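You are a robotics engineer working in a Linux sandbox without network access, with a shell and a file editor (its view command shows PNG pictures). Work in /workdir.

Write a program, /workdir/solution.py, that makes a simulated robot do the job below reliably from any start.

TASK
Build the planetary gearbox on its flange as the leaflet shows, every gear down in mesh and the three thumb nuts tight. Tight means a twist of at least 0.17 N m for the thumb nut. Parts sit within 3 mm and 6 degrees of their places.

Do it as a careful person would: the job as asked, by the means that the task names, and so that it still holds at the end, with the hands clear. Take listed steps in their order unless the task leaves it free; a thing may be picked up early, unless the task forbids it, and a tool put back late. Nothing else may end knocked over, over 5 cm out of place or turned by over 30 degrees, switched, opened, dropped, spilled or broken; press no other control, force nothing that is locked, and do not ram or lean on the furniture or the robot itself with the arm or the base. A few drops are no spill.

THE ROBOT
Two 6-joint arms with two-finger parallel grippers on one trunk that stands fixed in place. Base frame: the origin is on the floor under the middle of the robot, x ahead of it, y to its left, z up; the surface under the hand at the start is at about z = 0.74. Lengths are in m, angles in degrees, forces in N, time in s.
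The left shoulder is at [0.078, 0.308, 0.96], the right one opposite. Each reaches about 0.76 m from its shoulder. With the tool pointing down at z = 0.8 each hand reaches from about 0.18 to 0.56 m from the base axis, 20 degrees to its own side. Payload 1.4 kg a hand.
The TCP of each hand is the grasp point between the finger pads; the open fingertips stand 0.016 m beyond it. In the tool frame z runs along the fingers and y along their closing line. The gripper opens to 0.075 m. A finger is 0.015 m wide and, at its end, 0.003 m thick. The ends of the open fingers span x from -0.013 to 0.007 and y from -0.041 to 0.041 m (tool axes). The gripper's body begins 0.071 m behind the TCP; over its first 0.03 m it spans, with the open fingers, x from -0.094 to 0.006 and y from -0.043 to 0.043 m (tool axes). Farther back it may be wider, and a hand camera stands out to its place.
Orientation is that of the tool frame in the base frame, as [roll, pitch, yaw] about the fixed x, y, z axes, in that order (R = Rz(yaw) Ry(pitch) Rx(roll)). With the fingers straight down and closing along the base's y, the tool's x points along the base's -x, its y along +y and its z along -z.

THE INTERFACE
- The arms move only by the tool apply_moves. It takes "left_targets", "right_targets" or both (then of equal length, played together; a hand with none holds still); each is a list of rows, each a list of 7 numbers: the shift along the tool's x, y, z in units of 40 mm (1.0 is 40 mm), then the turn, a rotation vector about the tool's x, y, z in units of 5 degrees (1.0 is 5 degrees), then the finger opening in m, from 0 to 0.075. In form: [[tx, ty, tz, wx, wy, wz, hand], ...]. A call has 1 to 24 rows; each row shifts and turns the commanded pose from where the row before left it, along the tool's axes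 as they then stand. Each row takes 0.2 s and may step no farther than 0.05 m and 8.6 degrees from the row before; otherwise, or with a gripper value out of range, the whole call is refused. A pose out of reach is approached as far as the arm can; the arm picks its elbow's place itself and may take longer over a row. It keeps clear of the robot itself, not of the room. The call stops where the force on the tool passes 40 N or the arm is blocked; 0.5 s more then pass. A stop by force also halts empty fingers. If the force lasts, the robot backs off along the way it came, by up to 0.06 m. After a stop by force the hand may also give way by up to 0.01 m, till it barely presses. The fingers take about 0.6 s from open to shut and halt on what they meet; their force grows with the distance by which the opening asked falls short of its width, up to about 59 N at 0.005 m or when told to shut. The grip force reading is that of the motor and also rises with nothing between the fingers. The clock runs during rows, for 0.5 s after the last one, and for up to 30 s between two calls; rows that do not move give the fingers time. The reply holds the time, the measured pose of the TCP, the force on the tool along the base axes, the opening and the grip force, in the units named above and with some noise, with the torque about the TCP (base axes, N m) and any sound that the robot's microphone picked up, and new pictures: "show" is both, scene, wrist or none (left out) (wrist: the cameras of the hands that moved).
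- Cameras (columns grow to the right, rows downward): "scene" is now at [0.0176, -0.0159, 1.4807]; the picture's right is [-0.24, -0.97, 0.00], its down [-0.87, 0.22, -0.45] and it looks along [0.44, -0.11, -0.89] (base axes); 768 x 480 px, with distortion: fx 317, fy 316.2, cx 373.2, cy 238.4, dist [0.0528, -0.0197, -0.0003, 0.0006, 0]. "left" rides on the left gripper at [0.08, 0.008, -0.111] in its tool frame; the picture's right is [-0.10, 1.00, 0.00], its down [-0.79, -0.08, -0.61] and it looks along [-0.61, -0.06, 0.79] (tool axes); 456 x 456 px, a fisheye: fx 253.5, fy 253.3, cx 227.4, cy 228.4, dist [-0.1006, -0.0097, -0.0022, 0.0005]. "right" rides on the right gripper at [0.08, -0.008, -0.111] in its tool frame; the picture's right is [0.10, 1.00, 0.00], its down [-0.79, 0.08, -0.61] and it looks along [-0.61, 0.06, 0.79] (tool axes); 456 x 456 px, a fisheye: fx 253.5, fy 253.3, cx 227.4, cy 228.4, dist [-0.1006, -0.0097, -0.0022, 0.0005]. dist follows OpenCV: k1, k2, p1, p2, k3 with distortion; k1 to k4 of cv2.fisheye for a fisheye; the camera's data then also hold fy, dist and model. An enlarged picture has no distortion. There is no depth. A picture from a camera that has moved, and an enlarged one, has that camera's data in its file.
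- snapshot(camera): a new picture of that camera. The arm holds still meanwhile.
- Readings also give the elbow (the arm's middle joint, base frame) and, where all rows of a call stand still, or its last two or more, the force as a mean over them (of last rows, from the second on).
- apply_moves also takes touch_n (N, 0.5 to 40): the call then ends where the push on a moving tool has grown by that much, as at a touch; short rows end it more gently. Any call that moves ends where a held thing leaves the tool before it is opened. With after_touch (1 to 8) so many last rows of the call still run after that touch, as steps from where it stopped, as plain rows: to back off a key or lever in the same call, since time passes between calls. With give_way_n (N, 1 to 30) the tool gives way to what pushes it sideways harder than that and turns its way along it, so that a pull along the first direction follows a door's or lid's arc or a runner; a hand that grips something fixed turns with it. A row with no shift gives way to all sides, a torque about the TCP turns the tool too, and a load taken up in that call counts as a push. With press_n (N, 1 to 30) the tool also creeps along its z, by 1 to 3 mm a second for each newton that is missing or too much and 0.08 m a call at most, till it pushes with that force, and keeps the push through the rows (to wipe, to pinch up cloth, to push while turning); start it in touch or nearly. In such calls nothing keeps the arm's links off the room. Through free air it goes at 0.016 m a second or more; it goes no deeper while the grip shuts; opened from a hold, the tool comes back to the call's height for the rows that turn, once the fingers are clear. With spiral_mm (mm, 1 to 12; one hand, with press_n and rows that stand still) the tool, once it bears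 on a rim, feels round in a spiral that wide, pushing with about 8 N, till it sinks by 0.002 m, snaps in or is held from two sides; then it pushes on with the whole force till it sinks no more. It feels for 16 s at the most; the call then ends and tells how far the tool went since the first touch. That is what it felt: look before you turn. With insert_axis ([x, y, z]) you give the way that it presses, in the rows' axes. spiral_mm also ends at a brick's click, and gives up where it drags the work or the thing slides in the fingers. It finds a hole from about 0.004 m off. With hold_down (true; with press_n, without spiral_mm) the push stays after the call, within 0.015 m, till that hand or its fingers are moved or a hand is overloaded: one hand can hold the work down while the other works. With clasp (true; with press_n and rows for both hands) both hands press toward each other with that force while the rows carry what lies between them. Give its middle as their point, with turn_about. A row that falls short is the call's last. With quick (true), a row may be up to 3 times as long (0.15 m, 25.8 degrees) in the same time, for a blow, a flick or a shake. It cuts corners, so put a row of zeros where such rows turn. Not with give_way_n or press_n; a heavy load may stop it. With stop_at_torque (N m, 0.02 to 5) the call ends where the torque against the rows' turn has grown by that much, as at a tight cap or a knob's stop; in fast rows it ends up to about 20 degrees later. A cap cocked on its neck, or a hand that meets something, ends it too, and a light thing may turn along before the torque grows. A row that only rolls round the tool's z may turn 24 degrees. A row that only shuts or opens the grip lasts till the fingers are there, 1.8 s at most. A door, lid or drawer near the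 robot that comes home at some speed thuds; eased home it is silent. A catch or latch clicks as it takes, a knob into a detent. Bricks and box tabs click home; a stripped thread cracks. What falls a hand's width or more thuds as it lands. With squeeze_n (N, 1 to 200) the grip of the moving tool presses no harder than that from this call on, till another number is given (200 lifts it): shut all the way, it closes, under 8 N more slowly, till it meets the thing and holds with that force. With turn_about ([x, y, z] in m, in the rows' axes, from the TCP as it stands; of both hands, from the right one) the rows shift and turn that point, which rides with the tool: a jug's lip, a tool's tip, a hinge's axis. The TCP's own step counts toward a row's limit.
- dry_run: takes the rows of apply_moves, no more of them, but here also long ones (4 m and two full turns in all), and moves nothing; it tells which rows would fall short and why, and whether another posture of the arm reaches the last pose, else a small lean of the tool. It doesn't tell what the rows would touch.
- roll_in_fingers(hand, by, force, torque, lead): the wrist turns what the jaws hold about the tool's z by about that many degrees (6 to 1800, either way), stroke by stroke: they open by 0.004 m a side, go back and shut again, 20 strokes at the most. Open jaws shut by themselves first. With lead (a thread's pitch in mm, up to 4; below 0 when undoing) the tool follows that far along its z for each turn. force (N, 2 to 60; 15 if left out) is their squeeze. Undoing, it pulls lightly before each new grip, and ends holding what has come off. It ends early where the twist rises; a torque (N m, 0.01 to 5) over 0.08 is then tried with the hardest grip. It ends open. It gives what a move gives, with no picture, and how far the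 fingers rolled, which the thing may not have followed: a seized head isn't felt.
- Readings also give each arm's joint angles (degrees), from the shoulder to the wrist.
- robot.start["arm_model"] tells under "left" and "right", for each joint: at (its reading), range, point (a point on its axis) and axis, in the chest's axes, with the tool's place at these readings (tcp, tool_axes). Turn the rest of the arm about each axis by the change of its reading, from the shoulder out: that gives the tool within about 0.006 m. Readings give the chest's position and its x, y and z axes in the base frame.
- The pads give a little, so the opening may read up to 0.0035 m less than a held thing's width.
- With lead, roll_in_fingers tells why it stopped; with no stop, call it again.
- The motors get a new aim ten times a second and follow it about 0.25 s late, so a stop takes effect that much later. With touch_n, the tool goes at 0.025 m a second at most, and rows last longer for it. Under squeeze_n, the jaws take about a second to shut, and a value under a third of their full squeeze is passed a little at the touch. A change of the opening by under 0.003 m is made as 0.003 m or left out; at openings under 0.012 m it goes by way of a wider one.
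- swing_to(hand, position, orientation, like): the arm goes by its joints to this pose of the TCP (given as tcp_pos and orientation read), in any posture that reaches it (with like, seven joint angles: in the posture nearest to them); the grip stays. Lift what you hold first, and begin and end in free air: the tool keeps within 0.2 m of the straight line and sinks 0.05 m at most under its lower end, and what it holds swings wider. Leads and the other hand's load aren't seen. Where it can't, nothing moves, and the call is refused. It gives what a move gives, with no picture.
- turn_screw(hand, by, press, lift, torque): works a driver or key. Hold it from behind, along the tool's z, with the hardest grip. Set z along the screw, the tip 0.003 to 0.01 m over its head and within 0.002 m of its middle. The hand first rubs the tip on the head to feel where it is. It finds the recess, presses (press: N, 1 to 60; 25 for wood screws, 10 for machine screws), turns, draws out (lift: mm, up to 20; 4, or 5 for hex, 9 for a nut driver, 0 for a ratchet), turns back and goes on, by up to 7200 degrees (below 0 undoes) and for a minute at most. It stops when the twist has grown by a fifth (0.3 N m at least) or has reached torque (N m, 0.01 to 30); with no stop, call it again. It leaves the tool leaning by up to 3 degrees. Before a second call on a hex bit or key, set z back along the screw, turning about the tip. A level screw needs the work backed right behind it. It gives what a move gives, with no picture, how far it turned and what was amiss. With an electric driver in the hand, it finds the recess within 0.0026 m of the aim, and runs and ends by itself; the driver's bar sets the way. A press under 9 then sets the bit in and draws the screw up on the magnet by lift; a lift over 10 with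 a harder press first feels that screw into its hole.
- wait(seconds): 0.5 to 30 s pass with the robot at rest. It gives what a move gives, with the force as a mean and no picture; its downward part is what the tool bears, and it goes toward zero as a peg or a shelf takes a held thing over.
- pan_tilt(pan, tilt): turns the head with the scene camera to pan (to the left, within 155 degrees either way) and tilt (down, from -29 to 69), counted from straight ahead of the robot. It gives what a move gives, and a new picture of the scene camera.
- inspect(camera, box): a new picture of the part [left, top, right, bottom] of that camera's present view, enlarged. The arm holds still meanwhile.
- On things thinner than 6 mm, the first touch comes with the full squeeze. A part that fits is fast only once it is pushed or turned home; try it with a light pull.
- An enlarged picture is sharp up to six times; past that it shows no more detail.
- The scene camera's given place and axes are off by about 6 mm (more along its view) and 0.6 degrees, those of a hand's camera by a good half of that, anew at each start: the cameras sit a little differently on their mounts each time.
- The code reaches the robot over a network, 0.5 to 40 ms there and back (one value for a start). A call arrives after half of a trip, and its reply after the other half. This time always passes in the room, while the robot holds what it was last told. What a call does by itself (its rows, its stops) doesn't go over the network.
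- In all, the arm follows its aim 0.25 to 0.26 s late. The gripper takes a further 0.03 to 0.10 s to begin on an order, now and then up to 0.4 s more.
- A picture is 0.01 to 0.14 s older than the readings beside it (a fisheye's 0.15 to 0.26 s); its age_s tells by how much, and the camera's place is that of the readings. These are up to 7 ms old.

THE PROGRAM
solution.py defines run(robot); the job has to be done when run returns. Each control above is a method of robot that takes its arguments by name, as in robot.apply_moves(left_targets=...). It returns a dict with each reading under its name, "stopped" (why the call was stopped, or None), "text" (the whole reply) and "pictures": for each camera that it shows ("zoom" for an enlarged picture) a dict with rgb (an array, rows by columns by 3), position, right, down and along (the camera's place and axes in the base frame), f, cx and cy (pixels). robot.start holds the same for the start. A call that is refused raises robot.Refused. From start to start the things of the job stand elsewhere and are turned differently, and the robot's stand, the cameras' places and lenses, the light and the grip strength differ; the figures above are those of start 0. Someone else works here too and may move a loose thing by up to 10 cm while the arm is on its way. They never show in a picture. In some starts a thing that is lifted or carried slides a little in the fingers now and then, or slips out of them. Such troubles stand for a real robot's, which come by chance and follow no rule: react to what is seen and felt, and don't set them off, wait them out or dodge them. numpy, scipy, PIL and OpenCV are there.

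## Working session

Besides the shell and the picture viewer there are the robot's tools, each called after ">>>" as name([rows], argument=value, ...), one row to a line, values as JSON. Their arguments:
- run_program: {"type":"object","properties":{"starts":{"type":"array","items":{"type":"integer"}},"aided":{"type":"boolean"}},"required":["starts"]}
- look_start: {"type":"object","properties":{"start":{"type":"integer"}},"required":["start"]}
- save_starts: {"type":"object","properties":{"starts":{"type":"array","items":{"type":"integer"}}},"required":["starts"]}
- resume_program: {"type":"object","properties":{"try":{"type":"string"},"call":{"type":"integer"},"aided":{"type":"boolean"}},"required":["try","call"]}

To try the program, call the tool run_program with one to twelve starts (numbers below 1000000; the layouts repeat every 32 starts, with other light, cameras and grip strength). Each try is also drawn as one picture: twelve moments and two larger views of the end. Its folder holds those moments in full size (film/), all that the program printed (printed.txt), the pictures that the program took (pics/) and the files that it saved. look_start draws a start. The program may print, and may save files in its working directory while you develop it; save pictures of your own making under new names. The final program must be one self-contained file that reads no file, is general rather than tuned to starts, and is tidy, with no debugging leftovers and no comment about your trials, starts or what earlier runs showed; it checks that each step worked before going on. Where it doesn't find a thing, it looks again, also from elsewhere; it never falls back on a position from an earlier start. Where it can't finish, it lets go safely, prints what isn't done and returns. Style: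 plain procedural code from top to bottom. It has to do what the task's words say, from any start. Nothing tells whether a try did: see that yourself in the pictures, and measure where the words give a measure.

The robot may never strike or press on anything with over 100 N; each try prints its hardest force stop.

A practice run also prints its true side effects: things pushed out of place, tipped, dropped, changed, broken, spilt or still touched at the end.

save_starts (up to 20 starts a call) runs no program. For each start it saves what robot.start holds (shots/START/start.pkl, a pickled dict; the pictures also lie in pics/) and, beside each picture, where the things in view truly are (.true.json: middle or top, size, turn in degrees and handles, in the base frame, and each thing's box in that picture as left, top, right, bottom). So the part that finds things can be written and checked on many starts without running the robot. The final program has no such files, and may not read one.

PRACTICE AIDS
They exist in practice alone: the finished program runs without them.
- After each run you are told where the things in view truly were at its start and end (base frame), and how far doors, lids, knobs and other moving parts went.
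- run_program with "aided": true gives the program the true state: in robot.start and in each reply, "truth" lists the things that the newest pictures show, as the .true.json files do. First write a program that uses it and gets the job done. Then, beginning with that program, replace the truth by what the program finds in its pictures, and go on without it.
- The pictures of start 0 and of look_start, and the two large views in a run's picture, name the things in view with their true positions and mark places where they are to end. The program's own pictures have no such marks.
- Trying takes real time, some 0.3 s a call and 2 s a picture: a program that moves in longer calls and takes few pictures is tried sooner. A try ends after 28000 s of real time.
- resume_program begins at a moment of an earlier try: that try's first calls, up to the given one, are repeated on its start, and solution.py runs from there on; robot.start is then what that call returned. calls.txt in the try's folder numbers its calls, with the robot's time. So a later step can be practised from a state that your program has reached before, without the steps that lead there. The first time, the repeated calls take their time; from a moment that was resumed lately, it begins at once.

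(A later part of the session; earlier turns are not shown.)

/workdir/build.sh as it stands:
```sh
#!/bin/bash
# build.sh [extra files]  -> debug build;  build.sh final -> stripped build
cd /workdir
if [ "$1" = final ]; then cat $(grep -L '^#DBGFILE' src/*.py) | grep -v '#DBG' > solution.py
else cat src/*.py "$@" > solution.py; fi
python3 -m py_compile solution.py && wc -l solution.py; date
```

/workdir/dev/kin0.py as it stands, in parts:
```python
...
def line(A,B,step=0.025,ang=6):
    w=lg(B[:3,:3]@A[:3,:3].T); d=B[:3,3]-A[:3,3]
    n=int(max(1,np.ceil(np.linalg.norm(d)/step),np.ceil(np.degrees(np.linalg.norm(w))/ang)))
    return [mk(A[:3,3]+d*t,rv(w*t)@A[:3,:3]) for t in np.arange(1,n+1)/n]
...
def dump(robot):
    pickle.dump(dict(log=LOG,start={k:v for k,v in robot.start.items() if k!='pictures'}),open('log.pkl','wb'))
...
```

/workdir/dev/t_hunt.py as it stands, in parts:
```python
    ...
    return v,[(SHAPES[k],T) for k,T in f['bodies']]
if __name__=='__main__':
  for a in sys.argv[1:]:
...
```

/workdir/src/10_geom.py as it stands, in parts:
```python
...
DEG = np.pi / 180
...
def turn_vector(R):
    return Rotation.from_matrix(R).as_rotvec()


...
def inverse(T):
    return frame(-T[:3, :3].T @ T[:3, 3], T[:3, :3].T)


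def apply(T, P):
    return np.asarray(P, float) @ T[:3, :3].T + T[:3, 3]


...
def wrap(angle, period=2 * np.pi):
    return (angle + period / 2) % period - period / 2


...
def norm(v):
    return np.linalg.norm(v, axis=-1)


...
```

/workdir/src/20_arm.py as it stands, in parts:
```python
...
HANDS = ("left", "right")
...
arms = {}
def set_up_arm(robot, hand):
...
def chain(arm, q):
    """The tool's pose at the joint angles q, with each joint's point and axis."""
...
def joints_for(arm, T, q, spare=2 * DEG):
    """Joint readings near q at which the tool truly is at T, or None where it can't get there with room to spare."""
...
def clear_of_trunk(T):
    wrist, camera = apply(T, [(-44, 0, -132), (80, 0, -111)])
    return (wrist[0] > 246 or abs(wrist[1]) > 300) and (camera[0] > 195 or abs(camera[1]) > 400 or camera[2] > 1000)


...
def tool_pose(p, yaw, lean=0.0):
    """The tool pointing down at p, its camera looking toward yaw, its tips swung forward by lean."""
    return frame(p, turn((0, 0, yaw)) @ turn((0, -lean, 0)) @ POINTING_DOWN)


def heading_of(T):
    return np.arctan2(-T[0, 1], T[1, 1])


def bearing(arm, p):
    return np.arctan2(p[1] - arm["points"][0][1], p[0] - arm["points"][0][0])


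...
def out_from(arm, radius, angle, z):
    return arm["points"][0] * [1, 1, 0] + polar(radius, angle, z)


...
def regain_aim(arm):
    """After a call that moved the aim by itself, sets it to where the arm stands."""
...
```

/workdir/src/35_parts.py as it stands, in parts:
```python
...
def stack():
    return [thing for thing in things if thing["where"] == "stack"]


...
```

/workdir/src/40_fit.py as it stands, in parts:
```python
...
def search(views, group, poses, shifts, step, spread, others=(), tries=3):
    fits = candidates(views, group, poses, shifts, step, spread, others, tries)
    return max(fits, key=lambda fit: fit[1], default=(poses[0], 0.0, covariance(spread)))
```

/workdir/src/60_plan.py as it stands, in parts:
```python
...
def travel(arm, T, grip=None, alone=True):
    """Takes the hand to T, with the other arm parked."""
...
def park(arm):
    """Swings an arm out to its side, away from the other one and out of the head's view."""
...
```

```bash
cd /workdir; ls dev; grep -n -B3 -A25 'SHIFT planet left' runs/034_start22/log.txt | cut -c1-200
```

```text
ba.py
bias.py
body.py
cal1.py
camtest.py
crop.py
dim.pkl
dims.py
drift.py
drop.py
dropsum.py
e2.py
e3.py
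e4.py
e5.py
e6.py
ed.py
far.py
fit_dims.py
fit_finger.py
fits.py
fits3.pkl
g.py
helpers.py
herr.py
kin0.py
l.sh
land.py
lib.py
main.py
meas.py
mkstate.py
moved.py
multi.py
nut1.py
nutstat.py
parts0.py
plot.py
r.py
replay.py
setbacks.py
short.py
slip.py
slips.py
t_any.py
t_close.py
t_face.py
t_fl.py
t_hunt.py
t_locate.py
t_plan.py
t_right.py
t_sup.py
t_survey.py
t_survey2.py
t_wedge.py
trims.py
unused.py
zerr.py
483- 872.5 p150    travel left (135, 0, 0, False) spare 5.02 [ 236.95 -226.81  808.21]
484- 878.8 p151 locate left planet sup 0.89 miss [-2.32 -4.58  4.91 -0.1  -0.03 -1.35] surprise 5.40 radius 14.00
485- 878.8 p151    left [-0.26 -0.29  3.12 -0.03 -0.02 -0.03] T [ 229.86 -234.1 ] -12.14
486: 878.8 p151 SHIFT planet left [ 229.86 -234.1 ] to [ 343.24 -206.64] lean 40.00 tilt 0.00 to 10.00
487- 881.4 p151    travel left (135, 0, 0, False) spare 2.00 [ 234.73 -230.95  781.94]
488- 892.2 p152 locate left planet sup 0.84 miss [ 0.01  0.05  1.42 -0.14  0.1  -0.06] surprise 1.30 radius 8.00
489- 892.2 p152    left [-0.07 -0.03  3.84 -0.08  0.11 -0.  ] T [ 229.76 -234.11] -12.16
490- 913.1 p152    settled 7 [ 0.61 -7.74 -3.22 -1.4  -0.15 -1.82]
491- 914.6 p152 grip planet width 25.20 squeeze 54.30 [-3.94 13.18  4.3   3.11  1.19  3.14]
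492- 916.8 p152 STOP fell short [ 0.05 -1.74  3.4  -3.93  0.08 -0.47] [ 66.62  69.01  35.72  64.73  50.62 -73.78]
493- 920.4 p153 hold planet sup 0.88 change [ 0.54  0.17  0.31 -0.8  -0.31  1.22] tilt 4.01
494- 921.4 p153    travel left (160, 200, 0, True) spare -0.69 [ 340.72 -201.39  787.26]
495- 930.8 p154 hold planet sup 0.84 change [-0.34  0.63  0.23  0.22  0.12 -0.06] tilt 10.87
496- 934.5 p154    lower left 10.87 stuck 0 [ 2.25 -1.03 -0.19 -0.22  0.16] F [-1.38  2.36  3.96]
497- 936.3 p154    lower left 10.90 stuck 1 [ 1.92 -1.93 -0.34 -0.34  0.19] F [ 2.5  -4.83  7.08]
498- 938.0 p154    lower left 10.82 stuck 2 [ 2.48 -2.5  -0.56 -0.34  0.17] F [ 1.98 -3.62  5.7 ]
499- 943.6 p155 locate left planet sup 0.88 miss [ 3.88 -1.21  2.44 -0.15  0.1   3.68] surprise 2.87 radius 14.00
500- 943.6 p155    left [ 0.26  0.01  2.06 -0.1   0.12  0.03] T [ 346.05 -207.42] 77.68
501- 943.6 p155 CHECKPOINT 660 built 9
502- 944.9 p155    travel left (160, 200, 0, True) spare -0.93 [161.53 517.51 960.  ]
503- 956.8 p155    travel right (0, 0, 0, False) spare 21.29 [ 343.88 -208.81  808.77]
504- 962.4 p156 locate right planet sup 0.87 miss [ 0.8  -0.37  0.04 -0.02  0.03 -0.26] surprise 0.09 radius 14.00
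505- 962.4 p156    left [ 0.02 -0.02  0.06 -0.01  0.02 -0.  ] T [ 346.72 -207.74] 77.42
506- 962.4 p156 BUILD 9 planet right [ 346.72 -207.74] lean 8.00 twist 11.49
507- 963.7 p156    travel right (0, 0, 0, False) spare 2.00 [ 344.56 -209.11  785.77]
508- 966.2 p157 locate right planet sup 0.86 miss [-0.03  0.69  0.02  0.01  0.02  0.12] surprise 0.56 radius 8.00
509- 966.2 p157    left [-0.04  0.33  0.13  0.02  0.03  0.04] T [ 346.7  -207.45] 77.48
510- 969.6 p157    settled 0 [ 0.37  0.17  0.42  0.04 -0.49  0.16]
511- 971.1 p157 grip planet width 25.20 squeeze 54.30 [-0.18 -0.13 -0.31 -0.03  0.48 -0.17]
```

```bash
cd /workdir && cat dev/body.py; cat dev/r.py; python3 - <<'E'
import pickle,numpy as np,glob
d=pickle.load(open('/workdir/runs/034_start22/log.pkl','rb'))
m=d['start']['arm_model']
for h in m:
    print(h); 
    for k,v in m[h].items(): print(' ',k,np.round(np.array(v,float),3).tolist())
E
grep -h "STOP fell short" runs/03[12]*/log.txt runs/028*/log.txt | cut -c1-160 | head -60
```

```text
def run(robot):
    for hand in HANDS: set_up_arm(robot, hand)
    arm = arms["right"]
    T0 = read_pose(arm, arm["aim"])
    out = []
    def probe(T, way):
        rows, last = [], T0
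        for U in (shifted(T, polar(max(0, 400 - distance_from(arm, T[:3, 3])), way)), T):
            step = inverse(last) @ U; last = U
            rows.append([*map(float, step[:3, 3] / 40), *map(float, turn_vector(step[:3, :3]) / (5 * DEG)), 0.05])
        text = robot.dry_run(right_targets=rows)["text"]
        out.append((T, reachable(arm, T), text))
        return "body" not in text
    rng = np.random.default_rng(1)
    for k in range(130):
        way = rng.uniform(15, 80) * DEG; twist = rng.uniform(-105, 105) * DEG; lean = rng.choice([0, 0, 0, 10, 20, 30, 45]) * DEG; z = rng.uniform(760, 900)
        lo, hi = 170, 490
        for _ in range(6):
            r = (lo + hi) / 2
            if probe(tool_pose(out_from(arm, r, way, z), way + twist, lean), way): hi = r
            else: lo = r
    pickle.dump((out, {k: v for k, v in arm.items() if k not in ("robot", "lens")}), open("body.pkl", "wb"))
import sys; sys.path.insert(0,'/workdir/dev')
exec(open('/workdir/dev/lib.py').read())
def state(run,k=-1):
    st=pickle.load(open(sorted(glob.glob('/workdir/runs/'+run+'/state_*.pkl'))[k],'rb'))
    arms.update(st['arms']); things[:]=st['things']; scene.update(st['scene']); work.update(st['work']); return st
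left
  at [-17.7, 7.13, 0.0, 97.3, 76.5, 90.76, -17.17]
  range [[-148.0, 173.0], [-88.0, 118.0], [0.0, 0.0], [2.0, 175.0], [-88.0, 88.0], [2.0, 178.0], [-118.0, 118.0]]
  point [[0.06, 0.3, -0.041], [0.079, 0.306, 0.0], [0.079, 0.306, 0.0], [0.11, 0.316, 0.262], [0.351, 0.393, 0.259], [0.387, 0.404, 0.184], [0.349, 0.393, 0.15]]
  axis [[0.0, 0.0, -1.0], [-0.304, 0.953, 0.0], [0.0, 0.0, 0.0], [-0.304, 0.953, 0.0], [-0.304, 0.953, 0.0], [0.952, 0.304, -0.016], [0.02, -0.008, 1.0]]
  slides [0.0, 0.0, 0.0, 0.0, 0.0, 0.0, 0.0]
  tcp [0.302, 0.393, 0.02]
  tool_axes [[-1.0, -0.009, 0.02], [-0.009, 1.0, 0.008], [-0.02, 0.008, -1.0]]
right
  at [3.56, -2.77, 0.0, 111.56, 71.06, 89.62, 3.44]
  range [[-148.0, 173.0], [-88.0, 118.0], [0.0, 0.0], [2.0, 175.0], [-88.0, 88.0], [2.0, 178.0], [-118.0, 118.0]]
  point [[0.06, -0.3, -0.041], [0.08, -0.299, 0.0], [0.08, -0.299, 0.0], [0.067, -0.3, 0.264], [0.318, -0.284, 0.242], [0.358, -0.282, 0.168], [0.318, -0.284, 0.132]]
  axis [[0.0, 0.0, 1.0], [-0.062, 0.998, 0.0], [0.0, 0.0, 0.0], [-0.062, 0.998, 0.0], [-0.062, 0.998, 0.0], [-0.998, -0.062, -0.003], [0.002, 0.007, -1.0]]
  slides [0.0, 0.0, 0.0, 0.0, 0.0, 0.0, 0.0]
  tcp [0.275, -0.283, 0.001]
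  tool_axes [[-1.0, -0.002, -0.002], [-0.002, 1.0, 0.007], [0.002, 0.007, -1.0]]
  39.2 p9   STOP fell short [ 0.09 -3.08  5.05 -3.51  0.58  0.12] [23.99 61.27 27.86 81.87 90.14 -0.75]
```

```bash
cd /workdir && ls runs/*/body.pkl; python3 - <<'E'
import pickle,glob,collections,re
out,arm=pickle.load(open(glob.glob('/workdir/runs/*/body.pkl')[0],'rb'))
c=collections.Counter(re.sub(r'[\d.]+','#',t) for _,_,t in out)
for k,v in c.most_common(12): print(v,k[:400])
E
cat dev/lib.py | head -40; cat dev/main.py
```

```text
runs/022_start0/body.pkl
507 every row is in reach
86 right hand would fall short: row # (row #: the arm would meet the robot's body; short by # m and # degrees; no clear posture reaches the last pose from here; it does with the tool turned by [-#, #, #] degrees about the base axes)
73 right hand would fall short: row #, # (row #: the arm would meet the robot's body; short by # m and # degrees; no clear posture reaches the last pose from here)
22 right hand would fall short: row #, # (row #: the arm would meet the robot's body; short by # m and # degrees; no clear posture reaches the last pose from here; it does with the tool turned by [-#, #, #] degrees about the base axes)
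20 right hand would fall short: row # (row #: the arm would meet the robot's body; short by # m and # degrees; no clear posture reaches the last pose from here; it does with the tool turned by [-#, #, -#] degrees about the base axes)
18 right hand would fall short: row # (row #: the arm would meet the robot's body; short by # m and # degrees; no clear posture reaches the last pose from here)
14 right hand would fall short: row # (row #: the arm would meet the robot's body; short by # m and # degrees; no clear posture reaches the last pose from here; it does with the tool turned by [#, #, #] degrees about the base axes)
7 right hand would fall short: row #, # (row #: the arm would meet the robot's body; short by # m and # degrees; no clear posture reaches the last pose from here; it does with the tool turned by [#, #, #] degrees about the base axes)
6 right hand would fall short: row # (row #: the arm would meet the robot's body; short by # m and # degrees; another posture of the arm reaches the last pose)
5 right hand would fall short: row # (row #: the arm would meet the robot's body; short by # m and # degrees; no clear posture reaches the last pose from here; it does with the tool turned by [-#, -#, -#] degrees about the base axes)
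4 right hand would fall short: row # (row #: joint # at its end (# is at the shoulder); short by # m and # degrees; no clear posture reaches the last pose from here)
3 right hand would fall short: row #, # (row #: joint # at its end (# is at the shoulder); short by # m and # degrees; no clear posture reaches the last pose from here; it does with the tool turned by [#, #, #] degrees about the base axes)
import glob,json,pickle,sys,os
for _f in sorted(glob.glob('/workdir/src/*.py')): exec(compile(open(_f).read(),_f,'exec'))
exec(open('/workdir/dev/plot.py').read())
np.set_printoptions(precision=2,suppress=True,linewidth=200)
def load_pic(path):
    j=json.load(open(path+'.json')); j['rgb']=cv2.imread(path+'.png')[:,:,::-1].copy(); return j
def overlay(view,items,k=2,crop=None,others=()):
    im=cv2.resize(view['image'][:,:,::-1].clip(0,255).astype(np.uint8),None,fx=k,fy=k,interpolation=cv2.INTER_CUBIC); allp=[]
    for n,(g,T) in enumerate(items):
        P,D=visible_edges(view,g,T,others)
        if not len(P): continue
        px=project(view,apply(T,P)); allp.append(px)
        for u in px: cv2.circle(im,(int(((u[0]+.5)*k-.5)*8),int(((u[1]+.5)*k-.5)*8)),7,[(0,255,0),(255,0,255),(255,255,0),(0,0,255)][n%4],-1,cv2.LINE_AA,3)
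    if crop and allp:
        a=np.vstack(allp)*k; c=(a.min(0)+a.max(0))/2; w=(a.max(0)-a.min(0)).max()*.58
        im=cv2.warpAffine(im,np.array([[1,0,w-c[0]],[0,1,w-c[1]]])*crop/(2*w),(crop,crop),flags=cv2.INTER_AREA)
    return im
KEY={'gearbox flange':'flange','bronze bush':'bush','blue output carrier':'blue','orange sun carrier':'orange','ring gear':'ring','planet gear':'planet','red sun gear':'red','gearbox cover':'cover','thumb nut':'nut','carrier holder':'holder'}
I4=np.eye(4)
def load_run(R):
    if not R.startswith('/'): R=sorted(glob.glob('/workdir/runs/'+R+'*'))[0]
    d=pickle.load(open(R+'/log.pkl','rb')); files=[f[:-4] for f in sorted(glob.glob(R+'/pics/*.png'),key=lambda f:int(os.path.basename(f).split('_')[0])) if not os.path.basename(f).startswith('000')]
    pics=[e for e in d['log'] if e.get('kind')=='pic']
    for e,f in zip(pics,files[max(0,len(files)-len(pics)):]): e['file']=f
    d['pics']=pics; d['dir']=R; d['nfiles']=len(files)
    return d
class FakeRobot:
    def __init__(s,start): s.start=start
def truthT(t): return upright(t['centre'][0]*1000,t['centre'][1]*1000,740,t['yaw']*DEG)
SH=dict(SHAPES); SH[HUB['kind']]=HUB; SH[TIP['kind']]=TIP
def fit_view(d,f):
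    e=[p for p in d['pics'] if p['n']==f['n']][0]; v=dict(make_view(load_pic(e['file'])),pose=f['pose']); h=e['camera']
    v['blockers']=[((SHAPES[k] if k else gripper_shape(round(e['width'][h]))),T,0.9) for k,T in f['blockers']]
    return v,[(SH[k],T) for k,T in f['group']],[(SH[k],T) for k,T in f['others']]
def fits_of(d,kind=None,note=None):
    cam={p['n']:p['camera'] for p in d['pics']}
    return [f for f in d['log'] if f.get('kind')=='fit' and cam.get(f['n'],'scene')!='scene' and kind in (None,f['group'][0][0]) and note in (None,f['note'])]


_run = run


def run(robot):
    try:
        _run(robot)
    except Exception:
        trace(traceback.format_exc()); print(traceback.format_exc()[-500:])
    finally:
        trace_end(robot)
```

```bash
cd /workdir && cat > dev/body2.py <<'E'
def run(robot):
    for hand in HANDS: set_up_arm(robot, hand)
    rng = np.random.default_rng(int(abs(robot.start["left_tcp_pos"][0]) * 1e4 + abs(robot.start["right_tcp_pos"][1]) * 1e5))
    out = []
    def probe(arm, poses, tag):
        rows, last = [], arm["sent"]
        for U in poses:
            step = inverse(last) @ U; last = U
            rows.append([*map(float, step[:3, 3] / 40), *map(float, turn_vector(step[:3, :3]) / (5 * DEG)), 0.05])
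        try: text = robot.dry_run(**{arm["hand"] + "_targets": rows})["text"]
        except robot.Refused as e: text = "refused " + str(e)
        out.append((tag, arm["hand"], poses[-1], free(arm, poses[-1]), text))
        return "body" not in text and "other" not in text
    def free(arm, T):
        way, side = bearing(arm, apply(T, [-44, 0, -240])), arm["side"]
        return joints_for(arm, T, np.array([-side * way, 45 * DEG, 75 * DEG, 50 * DEG, 90 * DEG, side * wrap(heading_of(T) - way)]), 2 * DEG)
    for arm in arms.values(): arm["errors"][:] = 0; park(arm)
    for hand, tag in (("left", "cross"), ("right", "near")):
        arm = arms[hand]; side = arm["side"]
        travel(arm, tool_pose(out_from(arm, 330, 0, 930), 0)); regain_aim(arm)
        n = 0
        while n < 40:
            z = rng.uniform(752, 880); twist = rng.uniform(-105, 105) * DEG
            if tag == "cross":
                r = rng.uniform(380, 690); lean = rng.choice([0, 8, 16, 28, 36, 42, 47, 54]) * DEG
                at = lambda way: tool_pose(out_from(arm, r, -side * way, z), -side * way + twist, lean)
                if free(arm, at(0)) is None: continue
                lo, hi = 35 * DEG, 90 * DEG
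                for _ in range(6):
                    m = (lo + hi) / 2
                    if probe(arm, [at(w) for w in np.linspace(10 * DEG, m, 4)], tag): lo = m
                    else: hi = m
            else:
                way = -side * rng.uniform(-50, 70) * DEG; lean = rng.choice([-45, -36, -28, -20, -10, 0, 0]) * DEG
                at = lambda r: tool_pose(out_from(arm, r, way, z), way + twist, lean)
                if free(arm, at(280)) is None: continue
                lo, hi = 60, 340
                for _ in range(6):
                    m = (lo + hi) / 2
                    if free(arm, at(m)) is not None and probe(arm, [at(340), at(m)], tag): hi = m
                    else: lo = m
            n += 1
        park(arm)
    pickle.dump((out, {h: {k: v for k, v in arm.items() if k not in ("robot", "lens")} for h, arm in arms.items()}), open("body2.pkl", "wb"))
E
./build.sh dev/body2.py
```

```text
2642 solution.py
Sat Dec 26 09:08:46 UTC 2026
```

>>> run_program(starts=[22,0,1,2], aided=true)

```text
start 22: the program ran to its end; ended at 56 s after 497 calls; force stops 0; side effects: none; picture: runs/035_start22/film.png
truly, at the start (base frame, m): gearbox flange middle [0.429, -0.022, 0.791], turned -102.0 degrees; bronze bush middle [0.382, 0.169, 0.749], turned 27.0 degrees; blue output carrier middle [0.414, 0.359, 0.763], turned 87.0 degrees; orange sun carrier middle [0.305, -0.28, 0.76], turned 151.0 degrees; ring gear middle [0.55, 0.215, 0.753], turned -87.0 degrees; planet gear middle [0.282, 0.279, 0.749], turned -146.0 degrees; planet gear middle [0.429, 0.088, 0.749], turned -171.0 degrees; planet gear middle [0.506, 0.113, 0.749], turned 75.0 degrees; ring gear middle [0.427, -0.237, 0.753], turned 109.0 degrees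; planet gear middle [0.61, -0.371, 0.749], turned -17.0 degrees; planet gear middle [0.221, -0.23, 0.749], turned 47.0 degrees; planet gear middle [0.506, -0.361, 0.749], turned 117.0 degrees; red sun gear middle [0.252, -0.156, 0.764], turned -128.0 degrees; gearbox cover middle [0.276, -0.01, 0.753], turned -75.0 degrees; thumb nut middle [0.483, -0.468, 0.746], turned 158.0 degrees; thumb nut middle [0.312, -0.134, 0.746], turned -71.0 degrees
truly, at the end (base frame, m): gearbox flange middle [0.429, -0.022, 0.791], turned -102.0 degrees; bronze bush middle [0.382, 0.169, 0.749], turned 27.0 degrees; blue output carrier middle [0.414, 0.359, 0.763], turned 87.0 degrees; orange sun carrier middle [0.305, -0.28, 0.76], turned 151.0 degrees; ring gear middle [0.55, 0.215, 0.753], turned -87.0 degrees; planet gear middle [0.282, 0.279, 0.749], turned -146.0 degrees; planet gear middle [0.429, 0.088, 0.749], turned -171.0 degrees; planet gear middle [0.506, 0.113, 0.749], turned 75.0 degrees; ring gear middle [0.427, -0.237, 0.753], turned 109.0 degrees; planet gear middle [0.61, -0.371, 0.749], turned -17.0 degrees; planet gear middle [0.221, -0.23, 0.749], turned 47.0 degrees; planet gear middle [0.506, -0.361, 0.749], turned 117.0 degrees; red sun gear middle [0.252, -0.156, 0.764], turned -128.0 degrees; gearbox cover middle [0.276, -0.01, 0.753], turned -75.0 degrees; thumb nut middle [0.483, -0.468, 0.746], turned 158.0 degrees; thumb nut middle [0.312, -0.134, 0.746], turned -71.0 degrees

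start 0: the program ran to its end; ended at 47 s after 489 calls; force stops 0; side effects: none; picture: runs/035_start0/film.png
truly, at the start (base frame, m): gearbox flange middle [0.568, 0.018, 0.791], turned 42.0 degrees; bronze bush middle [0.371, 0.133, 0.749], turned 156.0 degrees; blue output carrier middle [0.392, 0.291, 0.763], turned 165.0 degrees; orange sun carrier middle [0.419, -0.301, 0.76], turned -49.0 degrees; ring gear middle [0.518, 0.217, 0.753], turned 28.0 degrees; planet gear middle [0.633, 0.167, 0.749], turned -30.0 degrees; planet gear middle [0.373, 0.395, 0.749], turned -77.0 degrees; planet gear middle [0.6, 0.414, 0.749], turned -66.0 degrees; ring gear middle [0.585, -0.223, 0.753], turned -112.0 degrees; planet gear middle [0.561, -0.12, 0.749], turned -46.0 degrees; planet gear middle [0.309, 0.054, 0.749], turned -70.0 degrees; planet gear middle [0.358, -0.211, 0.749], turned 151.0 degrees; red sun gear middle [0.533, -0.344, 0.764], turned 177.0 degrees; gearbox cover middle [0.401, -0.042, 0.753], turned -98.0 degrees; thumb nut middle [0.406, -0.138, 0.746], turned -30.0 degrees; thumb nut middle [0.355, -0.392, 0.746], turned -120.0 degrees
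truly, at the end (base frame, m): gearbox flange middle [0.568, 0.018, 0.791], turned 42.0 degrees; bronze bush middle [0.371, 0.133, 0.749], turned 156.0 degrees; blue output carrier middle [0.392, 0.291, 0.763], turned 165.0 degrees; orange sun carrier middle [0.419, -0.301, 0.76], turned -49.0 degrees; ring gear middle [0.518, 0.217, 0.753], turned 28.0 degrees; planet gear middle [0.633, 0.167, 0.749], turned -30.0 degrees; planet gear middle [0.373, 0.395, 0.749], turned -77.0 degrees; planet gear middle [0.6, 0.414, 0.749], turned -66.0 degrees; ring gear middle [0.585, -0.223, 0.753], turned -112.0 degrees; planet gear middle [0.561, -0.12, 0.749], turned -46.0 degrees; planet gear middle [0.309, 0.054, 0.749], turned -70.0 degrees; planet gear middle [0.358, -0.211, 0.749], turned 151.0 degrees; red sun gear middle [0.533, -0.344, 0.764], turned 177.0 degrees; gearbox cover middle [0.401, -0.042, 0.753], turned -98.0 degrees; thumb nut middle [0.406, -0.138, 0.746], turned -30.0 degrees; thumb nut middle [0.355, -0.392, 0.746], turned -120.0 degrees

start 1: the program ran to its end; ended at 64 s after 500 calls; force stops 0; side effects: none; picture: runs/035_start1/film.png
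truly, at the start (base frame, m): gearbox flange middle [0.609, 0.05, 0.791], turned -90.0 degrees; bronze bush middle [0.452, 0.333, 0.749], turned 10.0 degrees; blue output carrier middle [0.656, 0.17, 0.763], turned 6.0 degrees; orange sun carrier middle [0.54, -0.307, 0.76], turned -87.0 degrees; ring gear middle [0.44, 0.439, 0.753], turned 94.0 degrees; planet gear middle [0.621, 0.266, 0.749], turned 3.0 degrees; planet gear middle [0.567, 0.386, 0.749], turned -123.0 degrees; planet gear middle [0.525, 0.257, 0.749], turned -117.0 degrees; ring gear middle [0.642, -0.114, 0.753], turned -25.0 degrees; planet gear middle [0.654, -0.221, 0.749], turned 17.0 degrees; planet gear middle [0.533, -0.149, 0.749], turned 143.0 degrees; planet gear middle [0.451, -0.259, 0.749], turned -47.0 degrees; red sun gear middle [0.48, -0.095, 0.764], turned -118.0 degrees; gearbox cover middle [0.415, 0.122, 0.753], turned -28.0 degrees; thumb nut middle [0.506, -0.389, 0.746], turned -47.0 degrees; thumb nut middle [0.552, -0.24, 0.746], turned 7.0 degrees
truly, at the end (base frame, m): gearbox flange middle [0.609, 0.05, 0.791], turned -90.0 degrees; bronze bush middle [0.452, 0.333, 0.749], turned 10.0 degrees; blue output carrier middle [0.656, 0.17, 0.763], turned 6.0 degrees; orange sun carrier middle [0.54, -0.307, 0.76], turned -87.0 degrees; ring gear middle [0.44, 0.439, 0.753], turned 94.0 degrees; planet gear middle [0.621, 0.266, 0.749], turned 3.0 degrees; planet gear middle [0.567, 0.386, 0.749], turned -123.0 degrees; planet gear middle [0.525, 0.257, 0.749], turned -117.0 degrees; ring gear middle [0.642, -0.114, 0.753], turned -25.0 degrees; planet gear middle [0.654, -0.221, 0.749], turned 17.0 degrees; planet gear middle [0.533, -0.149, 0.749], turned 143.0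 degrees; planet gear middle [0.451, -0.259, 0.749], turned -47.0 degrees; red sun gear middle [0.48, -0.095, 0.764], turned -118.0 degrees; gearbox cover middle [0.415, 0.122, 0.753], turned -28.0 degrees; thumb nut middle [0.506, -0.389, 0.746], turned -47.0 degrees; thumb nut middle [0.552, -0.24, 0.746], turned 7.0 degrees

start 2: the program ran to its end; ended at 47 s after 494 calls; force stops 0; side effects: none; picture: runs/035_start2/film.png
truly, at the start (base frame, m): gearbox flange middle [0.507, 0.029, 0.791], turned -85.0 degrees; bronze bush middle [0.401, 0.35, 0.749], turned 41.0 degrees; blue output carrier middle [0.33, 0.176, 0.761], turned 154.0 degrees; orange sun carrier middle [0.435, -0.159, 0.76], turned -179.0 degrees; ring gear middle [0.528, 0.18, 0.753], turned -152.0 degrees; planet gear middle [0.544, 0.413, 0.749], turned 21.0 degrees; planet gear middle [0.528, 0.296, 0.749], turned -2.0 degrees; planet gear middle [0.435, 0.45, 0.749], turned -122.0 degrees; ring gear middle [0.545, -0.134, 0.753], turned 18.0 degrees; planet gear middle [0.648, -0.202, 0.749], turned -134.0 degrees; planet gear middle [0.297, -0.165, 0.749], turned 50.0 degrees; planet gear middle [0.35, -0.03, 0.749], turned -60.0 degrees; red sun gear middle [0.42, -0.085, 0.764], turned 160.0 degrees; gearbox cover middle [0.316, 0.07, 0.753], turned -82.0 degrees; thumb nut middle [0.464, -0.35, 0.746], turned 91.0 degrees; thumb nut middle [0.485, -0.3, 0.746], turned 100.0 degrees
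truly, at the end (base frame, m): gearbox flange middle [0.507, 0.029, 0.791], turned -85.0 degrees; bronze bush middle [0.401, 0.35, 0.749], turned 41.0 degrees; blue output carrier middle [0.33, 0.176, 0.761], turned 154.0 degrees; orange sun carrier middle [0.435, -0.159, 0.76], turned -179.0 degrees; ring gear middle [0.528, 0.18, 0.753], turned -152.0 degrees; planet gear middle [0.544, 0.413, 0.749], turned 21.0 degrees; planet gear middle [0.528, 0.296, 0.749], turned -2.0 degrees; planet gear middle [0.435, 0.45, 0.749], turned -122.0 degrees; ring gear middle [0.545, -0.134, 0.753], turned 18.0 degrees; planet gear middle [0.648, -0.202, 0.749], turned -134.0 degrees; planet gear middle [0.297, -0.165, 0.749], turned 50.0 degrees; planet gear middle [0.35, -0.03, 0.749], turned -60.0 degrees; red sun gear middle [0.42, -0.085, 0.764], turned 160.0 degrees; gearbox cover middle [0.316, 0.07, 0.753], turned -82.0 degrees; thumb nut middle [0.464, -0.35, 0.746], turned 91.0 degrees; thumb nut middle [0.485, -0.3, 0.746], turned 100.0 degrees
```

```bash
cd /workdir && cat > dev/body3.py <<'E'
exec(open('/workdir/dev/r.py').read())
import re,collections
D=[]
for f in glob.glob('/workdir/runs/035*/body2.pkl'):
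    out,A=pickle.load(open(f,'rb'))
    for tag,hand,T,q,text in out: D.append((tag,A[hand],T,q,text))
out,arm=pickle.load(open(glob.glob('/workdir/runs/022*/body.pkl')[0],'rb'))
for T,q,text in out:
    way=bearing(arm,T[:3,3]); q=joints_for(arm,T,np.array([way,45*DEG,75*DEG,50*DEG,90*DEG,-wrap(heading_of(T)-way)]),0)
    D.append(('old',arm,T,q,text))
if __name__=='__main__':
    c=collections.Counter((tag,q is not None,re.sub(r'[-\d.]+','#',t).split(';')[0].split('(')[-1]) for tag,_,_,q,t in D)
    for k,v in c.most_common(22): print(v,k)
    for tag in ('cross','near','old'):
        S=[(clear_of_trunk(T),'body' in t) for g,a,T,q,t in D if g==tag and q is not None and ('body' in t or 'every' in t)]
        print(tag,collections.Counter(S))
    for g,a,T,q,t in D:
        if g=='cross' and q is not None and 'body' in t and clear_of_trunk(T):
            _,P,_=chain(a,q); print(q/DEG, T[:3,3].round(), P[2].round(),P[3].round(), apply(T,[80,0,-111]).round(), re.search(r'row ([\d, ]+)',t).group(1), re.search(r'short by ([\d.]+)',t).group(1))
E
python3 dev/body3.py | cut -c1-200 | head -90
```

```text
Traceback (most recent call last):
  File "/workdir/dev/body3.py", line 9, in <module>
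    way=bearing(arm,T[:3,3]); q=joints_for(arm,T,np.array([way,45*DEG,75*DEG,50*DEG,90*DEG,-wrap(heading_of(T)-way)]),0)
                                ~~~~~~~~~~^^^^^^^^^^^^^^^^^^^^^^^^^^^^^^^^^^^^^^^^^^^^^^^^^^^^^^^^^^^^^^^^^^^^^^^^^^^^^^
  File "/workdir/src/20_arm.py", line 82, in joints_for
    return q if within_limits(arm, q, spare) else None
                ~~~~~~~~~~~~~^^^^^^^^^^^^^^^
  File "/workdir/src/20_arm.py", line 104, in within_limits
    both, ranges = np.array([q, q + error_terms(arm, q) @ arm["errors"][:11]]), np.array([arm["stops"], arm["limits"]])
                                                                                          ~~~^^^^^^^^^
KeyError: 'stops'
```

```bash
cd /workdir && sed -i "s/^for T,q,text in out:/arm['stops']=arm['limits']\nfor T,q,text in out:/" dev/body3.py && python3 dev/body3.py | cut -c1-200 | awk 'NR<=26 || NR%4==0' | head -90
```

```text
510 ('cross', True, 'every row is in reach')
507 ('old', True, 'every row is in reach')
457 ('near', True, "row #: the arm would meet the robot's body")
449 ('cross', True, "row #: the arm would meet the robot's body")
422 ('near', True, 'every row is in reach')
255 ('old', True, "row #: the arm would meet the robot's body")
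45 ('near', True, '# is at the shoulder)')
18 ('old', False, '# is at the shoulder)')
1 ('cross', True, 'row #: the arm would meet the other arm')
cross Counter({(np.False_, True): 430, (np.False_, False): 287, (np.True_, False): 223, (np.True_, True): 19})
near Counter({(np.False_, True): 374, (np.False_, False): 221, (np.True_, False): 201, (np.True_, True): 83})
old Counter({(np.False_, False): 355, (np.False_, True): 251, (np.True_, False): 152, (np.True_, True): 4})
[ 65.62  50.68  87.39  13.51  66.88 -35.97] [ 235. -185.  760.] [ 153.   96. 1127.] [239. -94. 985.] [274. -61. 802.] 4  0.004
[ 63.61  64.67  56.12  65.47  36.25 -97.75] [ 178. -181.  792.] [ 175.   68. 1073.] [ 282. -148.  999.] [ 305. -130.  793.] 4  0.017
[ 62.75  64.67  56.12  65.47  36.25 -97.75] [ 185. -179.  792.] [ 179.   70. 1073.] [ 289. -144.  999.] [ 311. -126.  793.] 4  0.01
[ 62.13  47.64  71.54  64.53  43.11 -95.07] [ 189. -139.  851.] [ 161.  110. 1138.] [ 274. -105. 1071.] [312. -83. 868.] 4  0.011
[ 58.54  39.42  99.19  30.67  36.74 -76.71] [ 189. -117.  814.] [ 158.  140. 1164.] [ 266.  -37. 1020.] [295. -31. 814.] 4  0.018
[ 56.82  39.42  99.19  30.67  36.74 -76.71] [ 202. -113.  814.] [ 163.  143. 1164.] [ 276.  -30. 1020.] [305. -23. 814.] 4  0.004
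[ 64.23  58.85  51.37  67.09  43.06 -86.33] [ 197. -194.  849.] [ 167.   79. 1096.] [ 276. -147. 1068.] [ 316. -129.  866.] 4  0.003
[ 65.47  53.19  81.93  21.85  61.53 -48.29] [ 227. -187.  758.] [ 156.   90. 1118.] [ 246. -106.  987.] [291. -74. 801.] 4  0.015
[ 64.61  53.19  81.93  21.85  61.53 -48.29] [ 234. -184.  758.] [ 159.   91. 1118.] [ 252. -104.  987.] [297. -70. 801.] 4  0.005
[  55.94   48.03   94.52   51.91   44.78 -109.96] [195. -58. 761.] [ 181.  121. 1137.] [291. -42. 978.] [322. -12. 779.] 4  0.011
[  55.08   48.03   94.52   51.91   44.78 -109.96] [200. -56. 761.] [ 184.  123. 1137.] [296. -39. 978.] [327.  -8. 779.] 4  0.006
[ 58.62  36.43 102.62  32.11  48.77 -76.72] [206. -88. 801.] [ 152.  149. 1172.] [ 259.  -27. 1027.] [307.  -0. 830.] 4  0.006
[ 61.19  41.75  98.56  20.18  52.04 -60.06] [ 215. -133.  784.] [ 154.  128. 1157.] [ 252.  -49. 1007.] [298. -27. 813.] 4  0.005
[ 62.99  45.28  94.2   19.57  60.03 -52.53] [ 227. -144.  769.] [ 154.  115. 1146.] [247. -68. 998.] [294. -33. 812.] 4  0.009
[ 57.04  35.49 105.75  20.78  38.17 -67.57] [ 201. -112.  818.] [ 154.  155. 1175.] [ 263.  -13. 1021.] [295. -12. 818.] 4  0.006
```

```bash
cd /workdir && cat > dev/body4.py <<'E'
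__name__='x'
exec(open('/workdir/dev/body3.py').read())
from scipy.optimize import minimize
S=[]
for g,a,T,q,t in D:
    if q is None or not ('body' in t or 'every' in t): continue
    _,P,_=chain(a,q); M=np.diag([1,a['side'],1.]); 
    m=re.search(r'short by ([\d.]+) m and (\d+)',t)
    S.append((g,M@T[:3,:3]@np.diag([1,a['side'],1.]),M@T[:3,3],P@M,'body' in t,float(m.group(1)) if m else 0,q))
pickle.dump(S,open('/tmp/S.pkl','wb'))
# boundary samples
for g,R,p,P,bad,s,q in S:
    if g=='near' and bad and s<=0.004:
        f=lambda v:(R@np.array(v,float)+p).round().astype(int)
        print('tip',f([0,0,10]),'wr',f([-44,0,-132]),'cam',f([80,0,-111]),'j4',P[3].round().astype(int),'q',(q/DEG).round().astype(int))
E
python3 dev/body4.py | awk 'NR%3==0' | head -70
```

```text
tip [191 360 864] wr [262 415 982] cam [ 165  339 1005] j4 [ 294  434 1084] q [-30   8 129  63  87   7]
tip [220 108 850] wr [182   9 955] cam [225 121 994] j4 [ 186  -31 1054] q [ 69  28 109  64 108 -39]
tip [163 381 868] wr [267 360 973] cam [ 150  384 1013] j4 [ 314  365 1070] q [-14   9 132  65 102 -23]
tip [220 312 800] wr [228 417 904] cam [218 298 944] j4 [ 249  448 1004] q [-38  17 142  41  70  44]
tip [185 399 776] wr [260 351 894] cam [156 418 917] j4 [288 348 998] q [-12  17 144  33 104 -43]
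tip [183 209 814] wr [267 177 932] cam [151 220 955] j4 [ 299  160 1034] q [ 30  17 131  51  87   9]
tip [186 330 816] wr [280 379 921] cam [174 324 960] j4 [ 327  399 1017] q [-20  22 131  56  87   6]
tip [182 269 863] wr [ 177  226 1005] cam [191 349 984] j4 [ 177  225 1113] q [ 33 -27 150  57  90 -64]
tip [196  87 831] wr [272 160 935] cam [187  77 975] j4 [ 293  166 1039] q [ 30  15 133  40  63  72]
tip [194 286 762] wr [235 271 904] cam [119 314 883] j4 [ 235  270 1012] q [ 10   4 156  19  90 -11]
tip [211 285 759] wr [239 319 901] cam [161 222 880] j4 [ 239  319 1010] q [ -6   5 156  19  90  45]
tip [175 409 825] wr [224 456 958] cam [134 369 959] j4 [ 238  469 1064] q [-44   6 136  47  90   0]
tip [169 232 849] wr [237 233 981] cam [111 232 982] j4 [ 254  229 1088] q [ 20  -6 142  53  86  20]
tip [225 396 757] wr [224 440 899] cam [227 317 878] j4 [ 224  440 1007] q [-40  12 148  20  90  51]
```

```bash
cd /workdir && cat > dev/body5.py <<'E'
import pickle,numpy as np
from scipy.optimize import minimize
np.set_printoptions(precision=0,suppress=True,linewidth=200)
S=pickle.load(open('/tmp/S.pkl','rb'))
R=np.array([s[1] for s in S]); p=np.array([s[2] for s in S]); P=np.array([s[3] for s in S]); bad=np.array([s[4] for s in S]); short=np.array([s[5] for s in S]); g=np.array([s[0] for s in S]); Q=np.array([s[6] for s in S])
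nrm=lambda v:np.linalg.norm(v,axis=-1)
def seg(X,a,b):
    d=b-a; t=np.clip(((X-a)*d).sum(-1)/(d*d).sum(-1),0,1); return nrm(X-a-t[...,None]*d)
def gaps(x):
    tips=[p+R@np.array([0,s*30,10.]) for s in (1,-1)]
    cams=[p+R@np.array([x[0],s*x[1],x[2]]) for s in (1,-1)]
    body=[p+R@np.array([x[3],s*x[4],-90.]) for s in (1,-1)]
    wr=p+R@np.array([-44,0,-180.])
    pts=[(t,x[5]) for t in tips]+[(c,x[6]) for c in cams]+[(b,x[7]) for b in body]+[(wr,x[8]),(P[:,3],x[9]),(P[:,2],x[10]),((P[:,2]+P[:,3])/2,x[17])]
    G=[]
    for k,(X,r) in enumerate(pts):
        box=nrm(np.maximum(0,np.stack([X[:,0]-x[11],np.abs(X[:,1])-x[12],X[:,2]-x[13]],1)))-r
        G.append(box)
        if k<7:
            G.append(seg(X,P[:,1],P[:,2])-r-x[14])
            G.append(seg(X,P[:,0]+[0,0,x[16]],P[:,1])-r-x[15])
    return np.array(G)
names=[n+'-'+o for k,n in enumerate(['tip','tip','cam','cam','body','body','wr','j4','elbow','fore']) for o in (['box','upper','shoulder'] if k<7 else ['box'])]
def loss(x,s):
    m=gaps(x).min(0); return np.logaddexp(0,np.where(bad,m,-m)/s).mean()+1e-7*((x-x0)**2).sum()
x0=np.array([85,20,-115,-70,30,20,45,45,60,60,50,150,250,1100,50,70,-50,50.])
x=x0.copy()
for s in (12,6,3):
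    r=minimize(loss,x,args=(s,),method='Powell',options=dict(maxfev=5000)); x=r.x
    m=gaps(x).min(0); print(s,r.fun,x,'wrong',((m<0)!=bad).sum(),'of',len(bad))
G=gaps(x); m=G.min(0)
import collections
print(collections.Counter(names[k] for k in G.argmin(0)[bad]))
print('bad with margin',np.sort(m[bad])[-25:]); print('good with margin',np.sort(m[~bad])[:25])
pickle.dump(x,open('/tmp/x.pkl','wb'))
E
time python3 dev/body5.py
```

```text
12 0.47182322383282005 [  -2.   56.   -8.  -50.   -0.   20.   20.   10.  -15.   -6.   -3.  145.  408. 1080.   50.   69.  -53.   37.] wrong 606 of 2600
6 0.47344053398597913 [  -8.   40.  -14.  -90.   54.    1.   10.   -0.  -16.  -16.   -9.  168.  426. 1118.   50.   82.  -53.    5.] wrong 578 of 2600
3 0.47027200161827604 [  -7.   44.  -27.  -87.   50.   -0.    4.    0.    2.    0.   -4.  173.  432. 1154.   50.   76.  -53.   -2.] wrong 588 of 2600
Counter({'cam-box': 764, 'fore-box': 132, 'body-box': 123, 'wr-box': 46, 'tip-box': 42, 'elbow-box': 36, 'j4-box': 10, 'cam-shoulder': 7, 'tip-shoulder': 1})
bad with margin [ 4.  4.  4.  4.  5.  5.  6.  6.  6.  7.  7.  7.  7.  8.  9. 10. 10. 12. 12. 14. 15. 18. 19. 22. 28.]
good with margin [-4. -4. -4. -4. -4. -4. -4. -4. -4. -4. -4. -4. -4. -4. -4. -4. -4. -4. -4. -4. -4. -4. -4. -4. -4.]
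real	0m59.662s
user	0m52.847s
sys	0m4.938s
```

```bash
cd /workdir && cat > dev/body6.py <<'E'
import pickle,numpy as np,cv2
S=pickle.load(open('/tmp/S.pkl','rb'))
R=np.array([s[1] for s in S]); p=np.array([s[2] for s in S]); P=np.array([s[3] for s in S]); bad=np.array([s[4] for s in S]); short=np.array([s[5] for s in S])
pts={'tip':p+R@np.array([0,0,10.]),'body':p+R@np.array([-44,0,-90.]),'cam':p+R@np.array([80,0,-111.]),'j5':P[:,5],'j4':P[:,3],'fore':(P[:,2]+P[:,3])/2}
rows=[]
for view in (1,2):
    ims=[]
    for n,X in pts.items():
        im=np.full((480,250,3),255,np.uint8)
        for k in range(50,400,50): cv2.line(im,(int((k-50)*.7),0),(int((k-50)*.7),480),(220,220,220) if k%100 else (150,150,150))
        f=(lambda v:int(480-(v+250)*.6)) if view==1 else (lambda v:int(480-(v-730)*1))
        for k in range(-200,1300,100): cv2.line(im,(0,f(k)),(250,f(k)),(200,200,200)); cv2.putText(im,str(k),(0,f(k)),0,.35,(0,0,0))
        for x,b in zip(X,bad):
            if not b: cv2.circle(im,(int((x[0]-50)*.7),f(x[view])),1,(0,140,0),-1)
        cv2.putText(im,n,(100,15),0,.5,(0,0,255)); ims.append(im)
    rows.append(np.hstack(ims))
cv2.imwrite('/tmp/p.png',np.vstack(rows))
E
python3 dev/body6.py
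```

```text
(no output)
```

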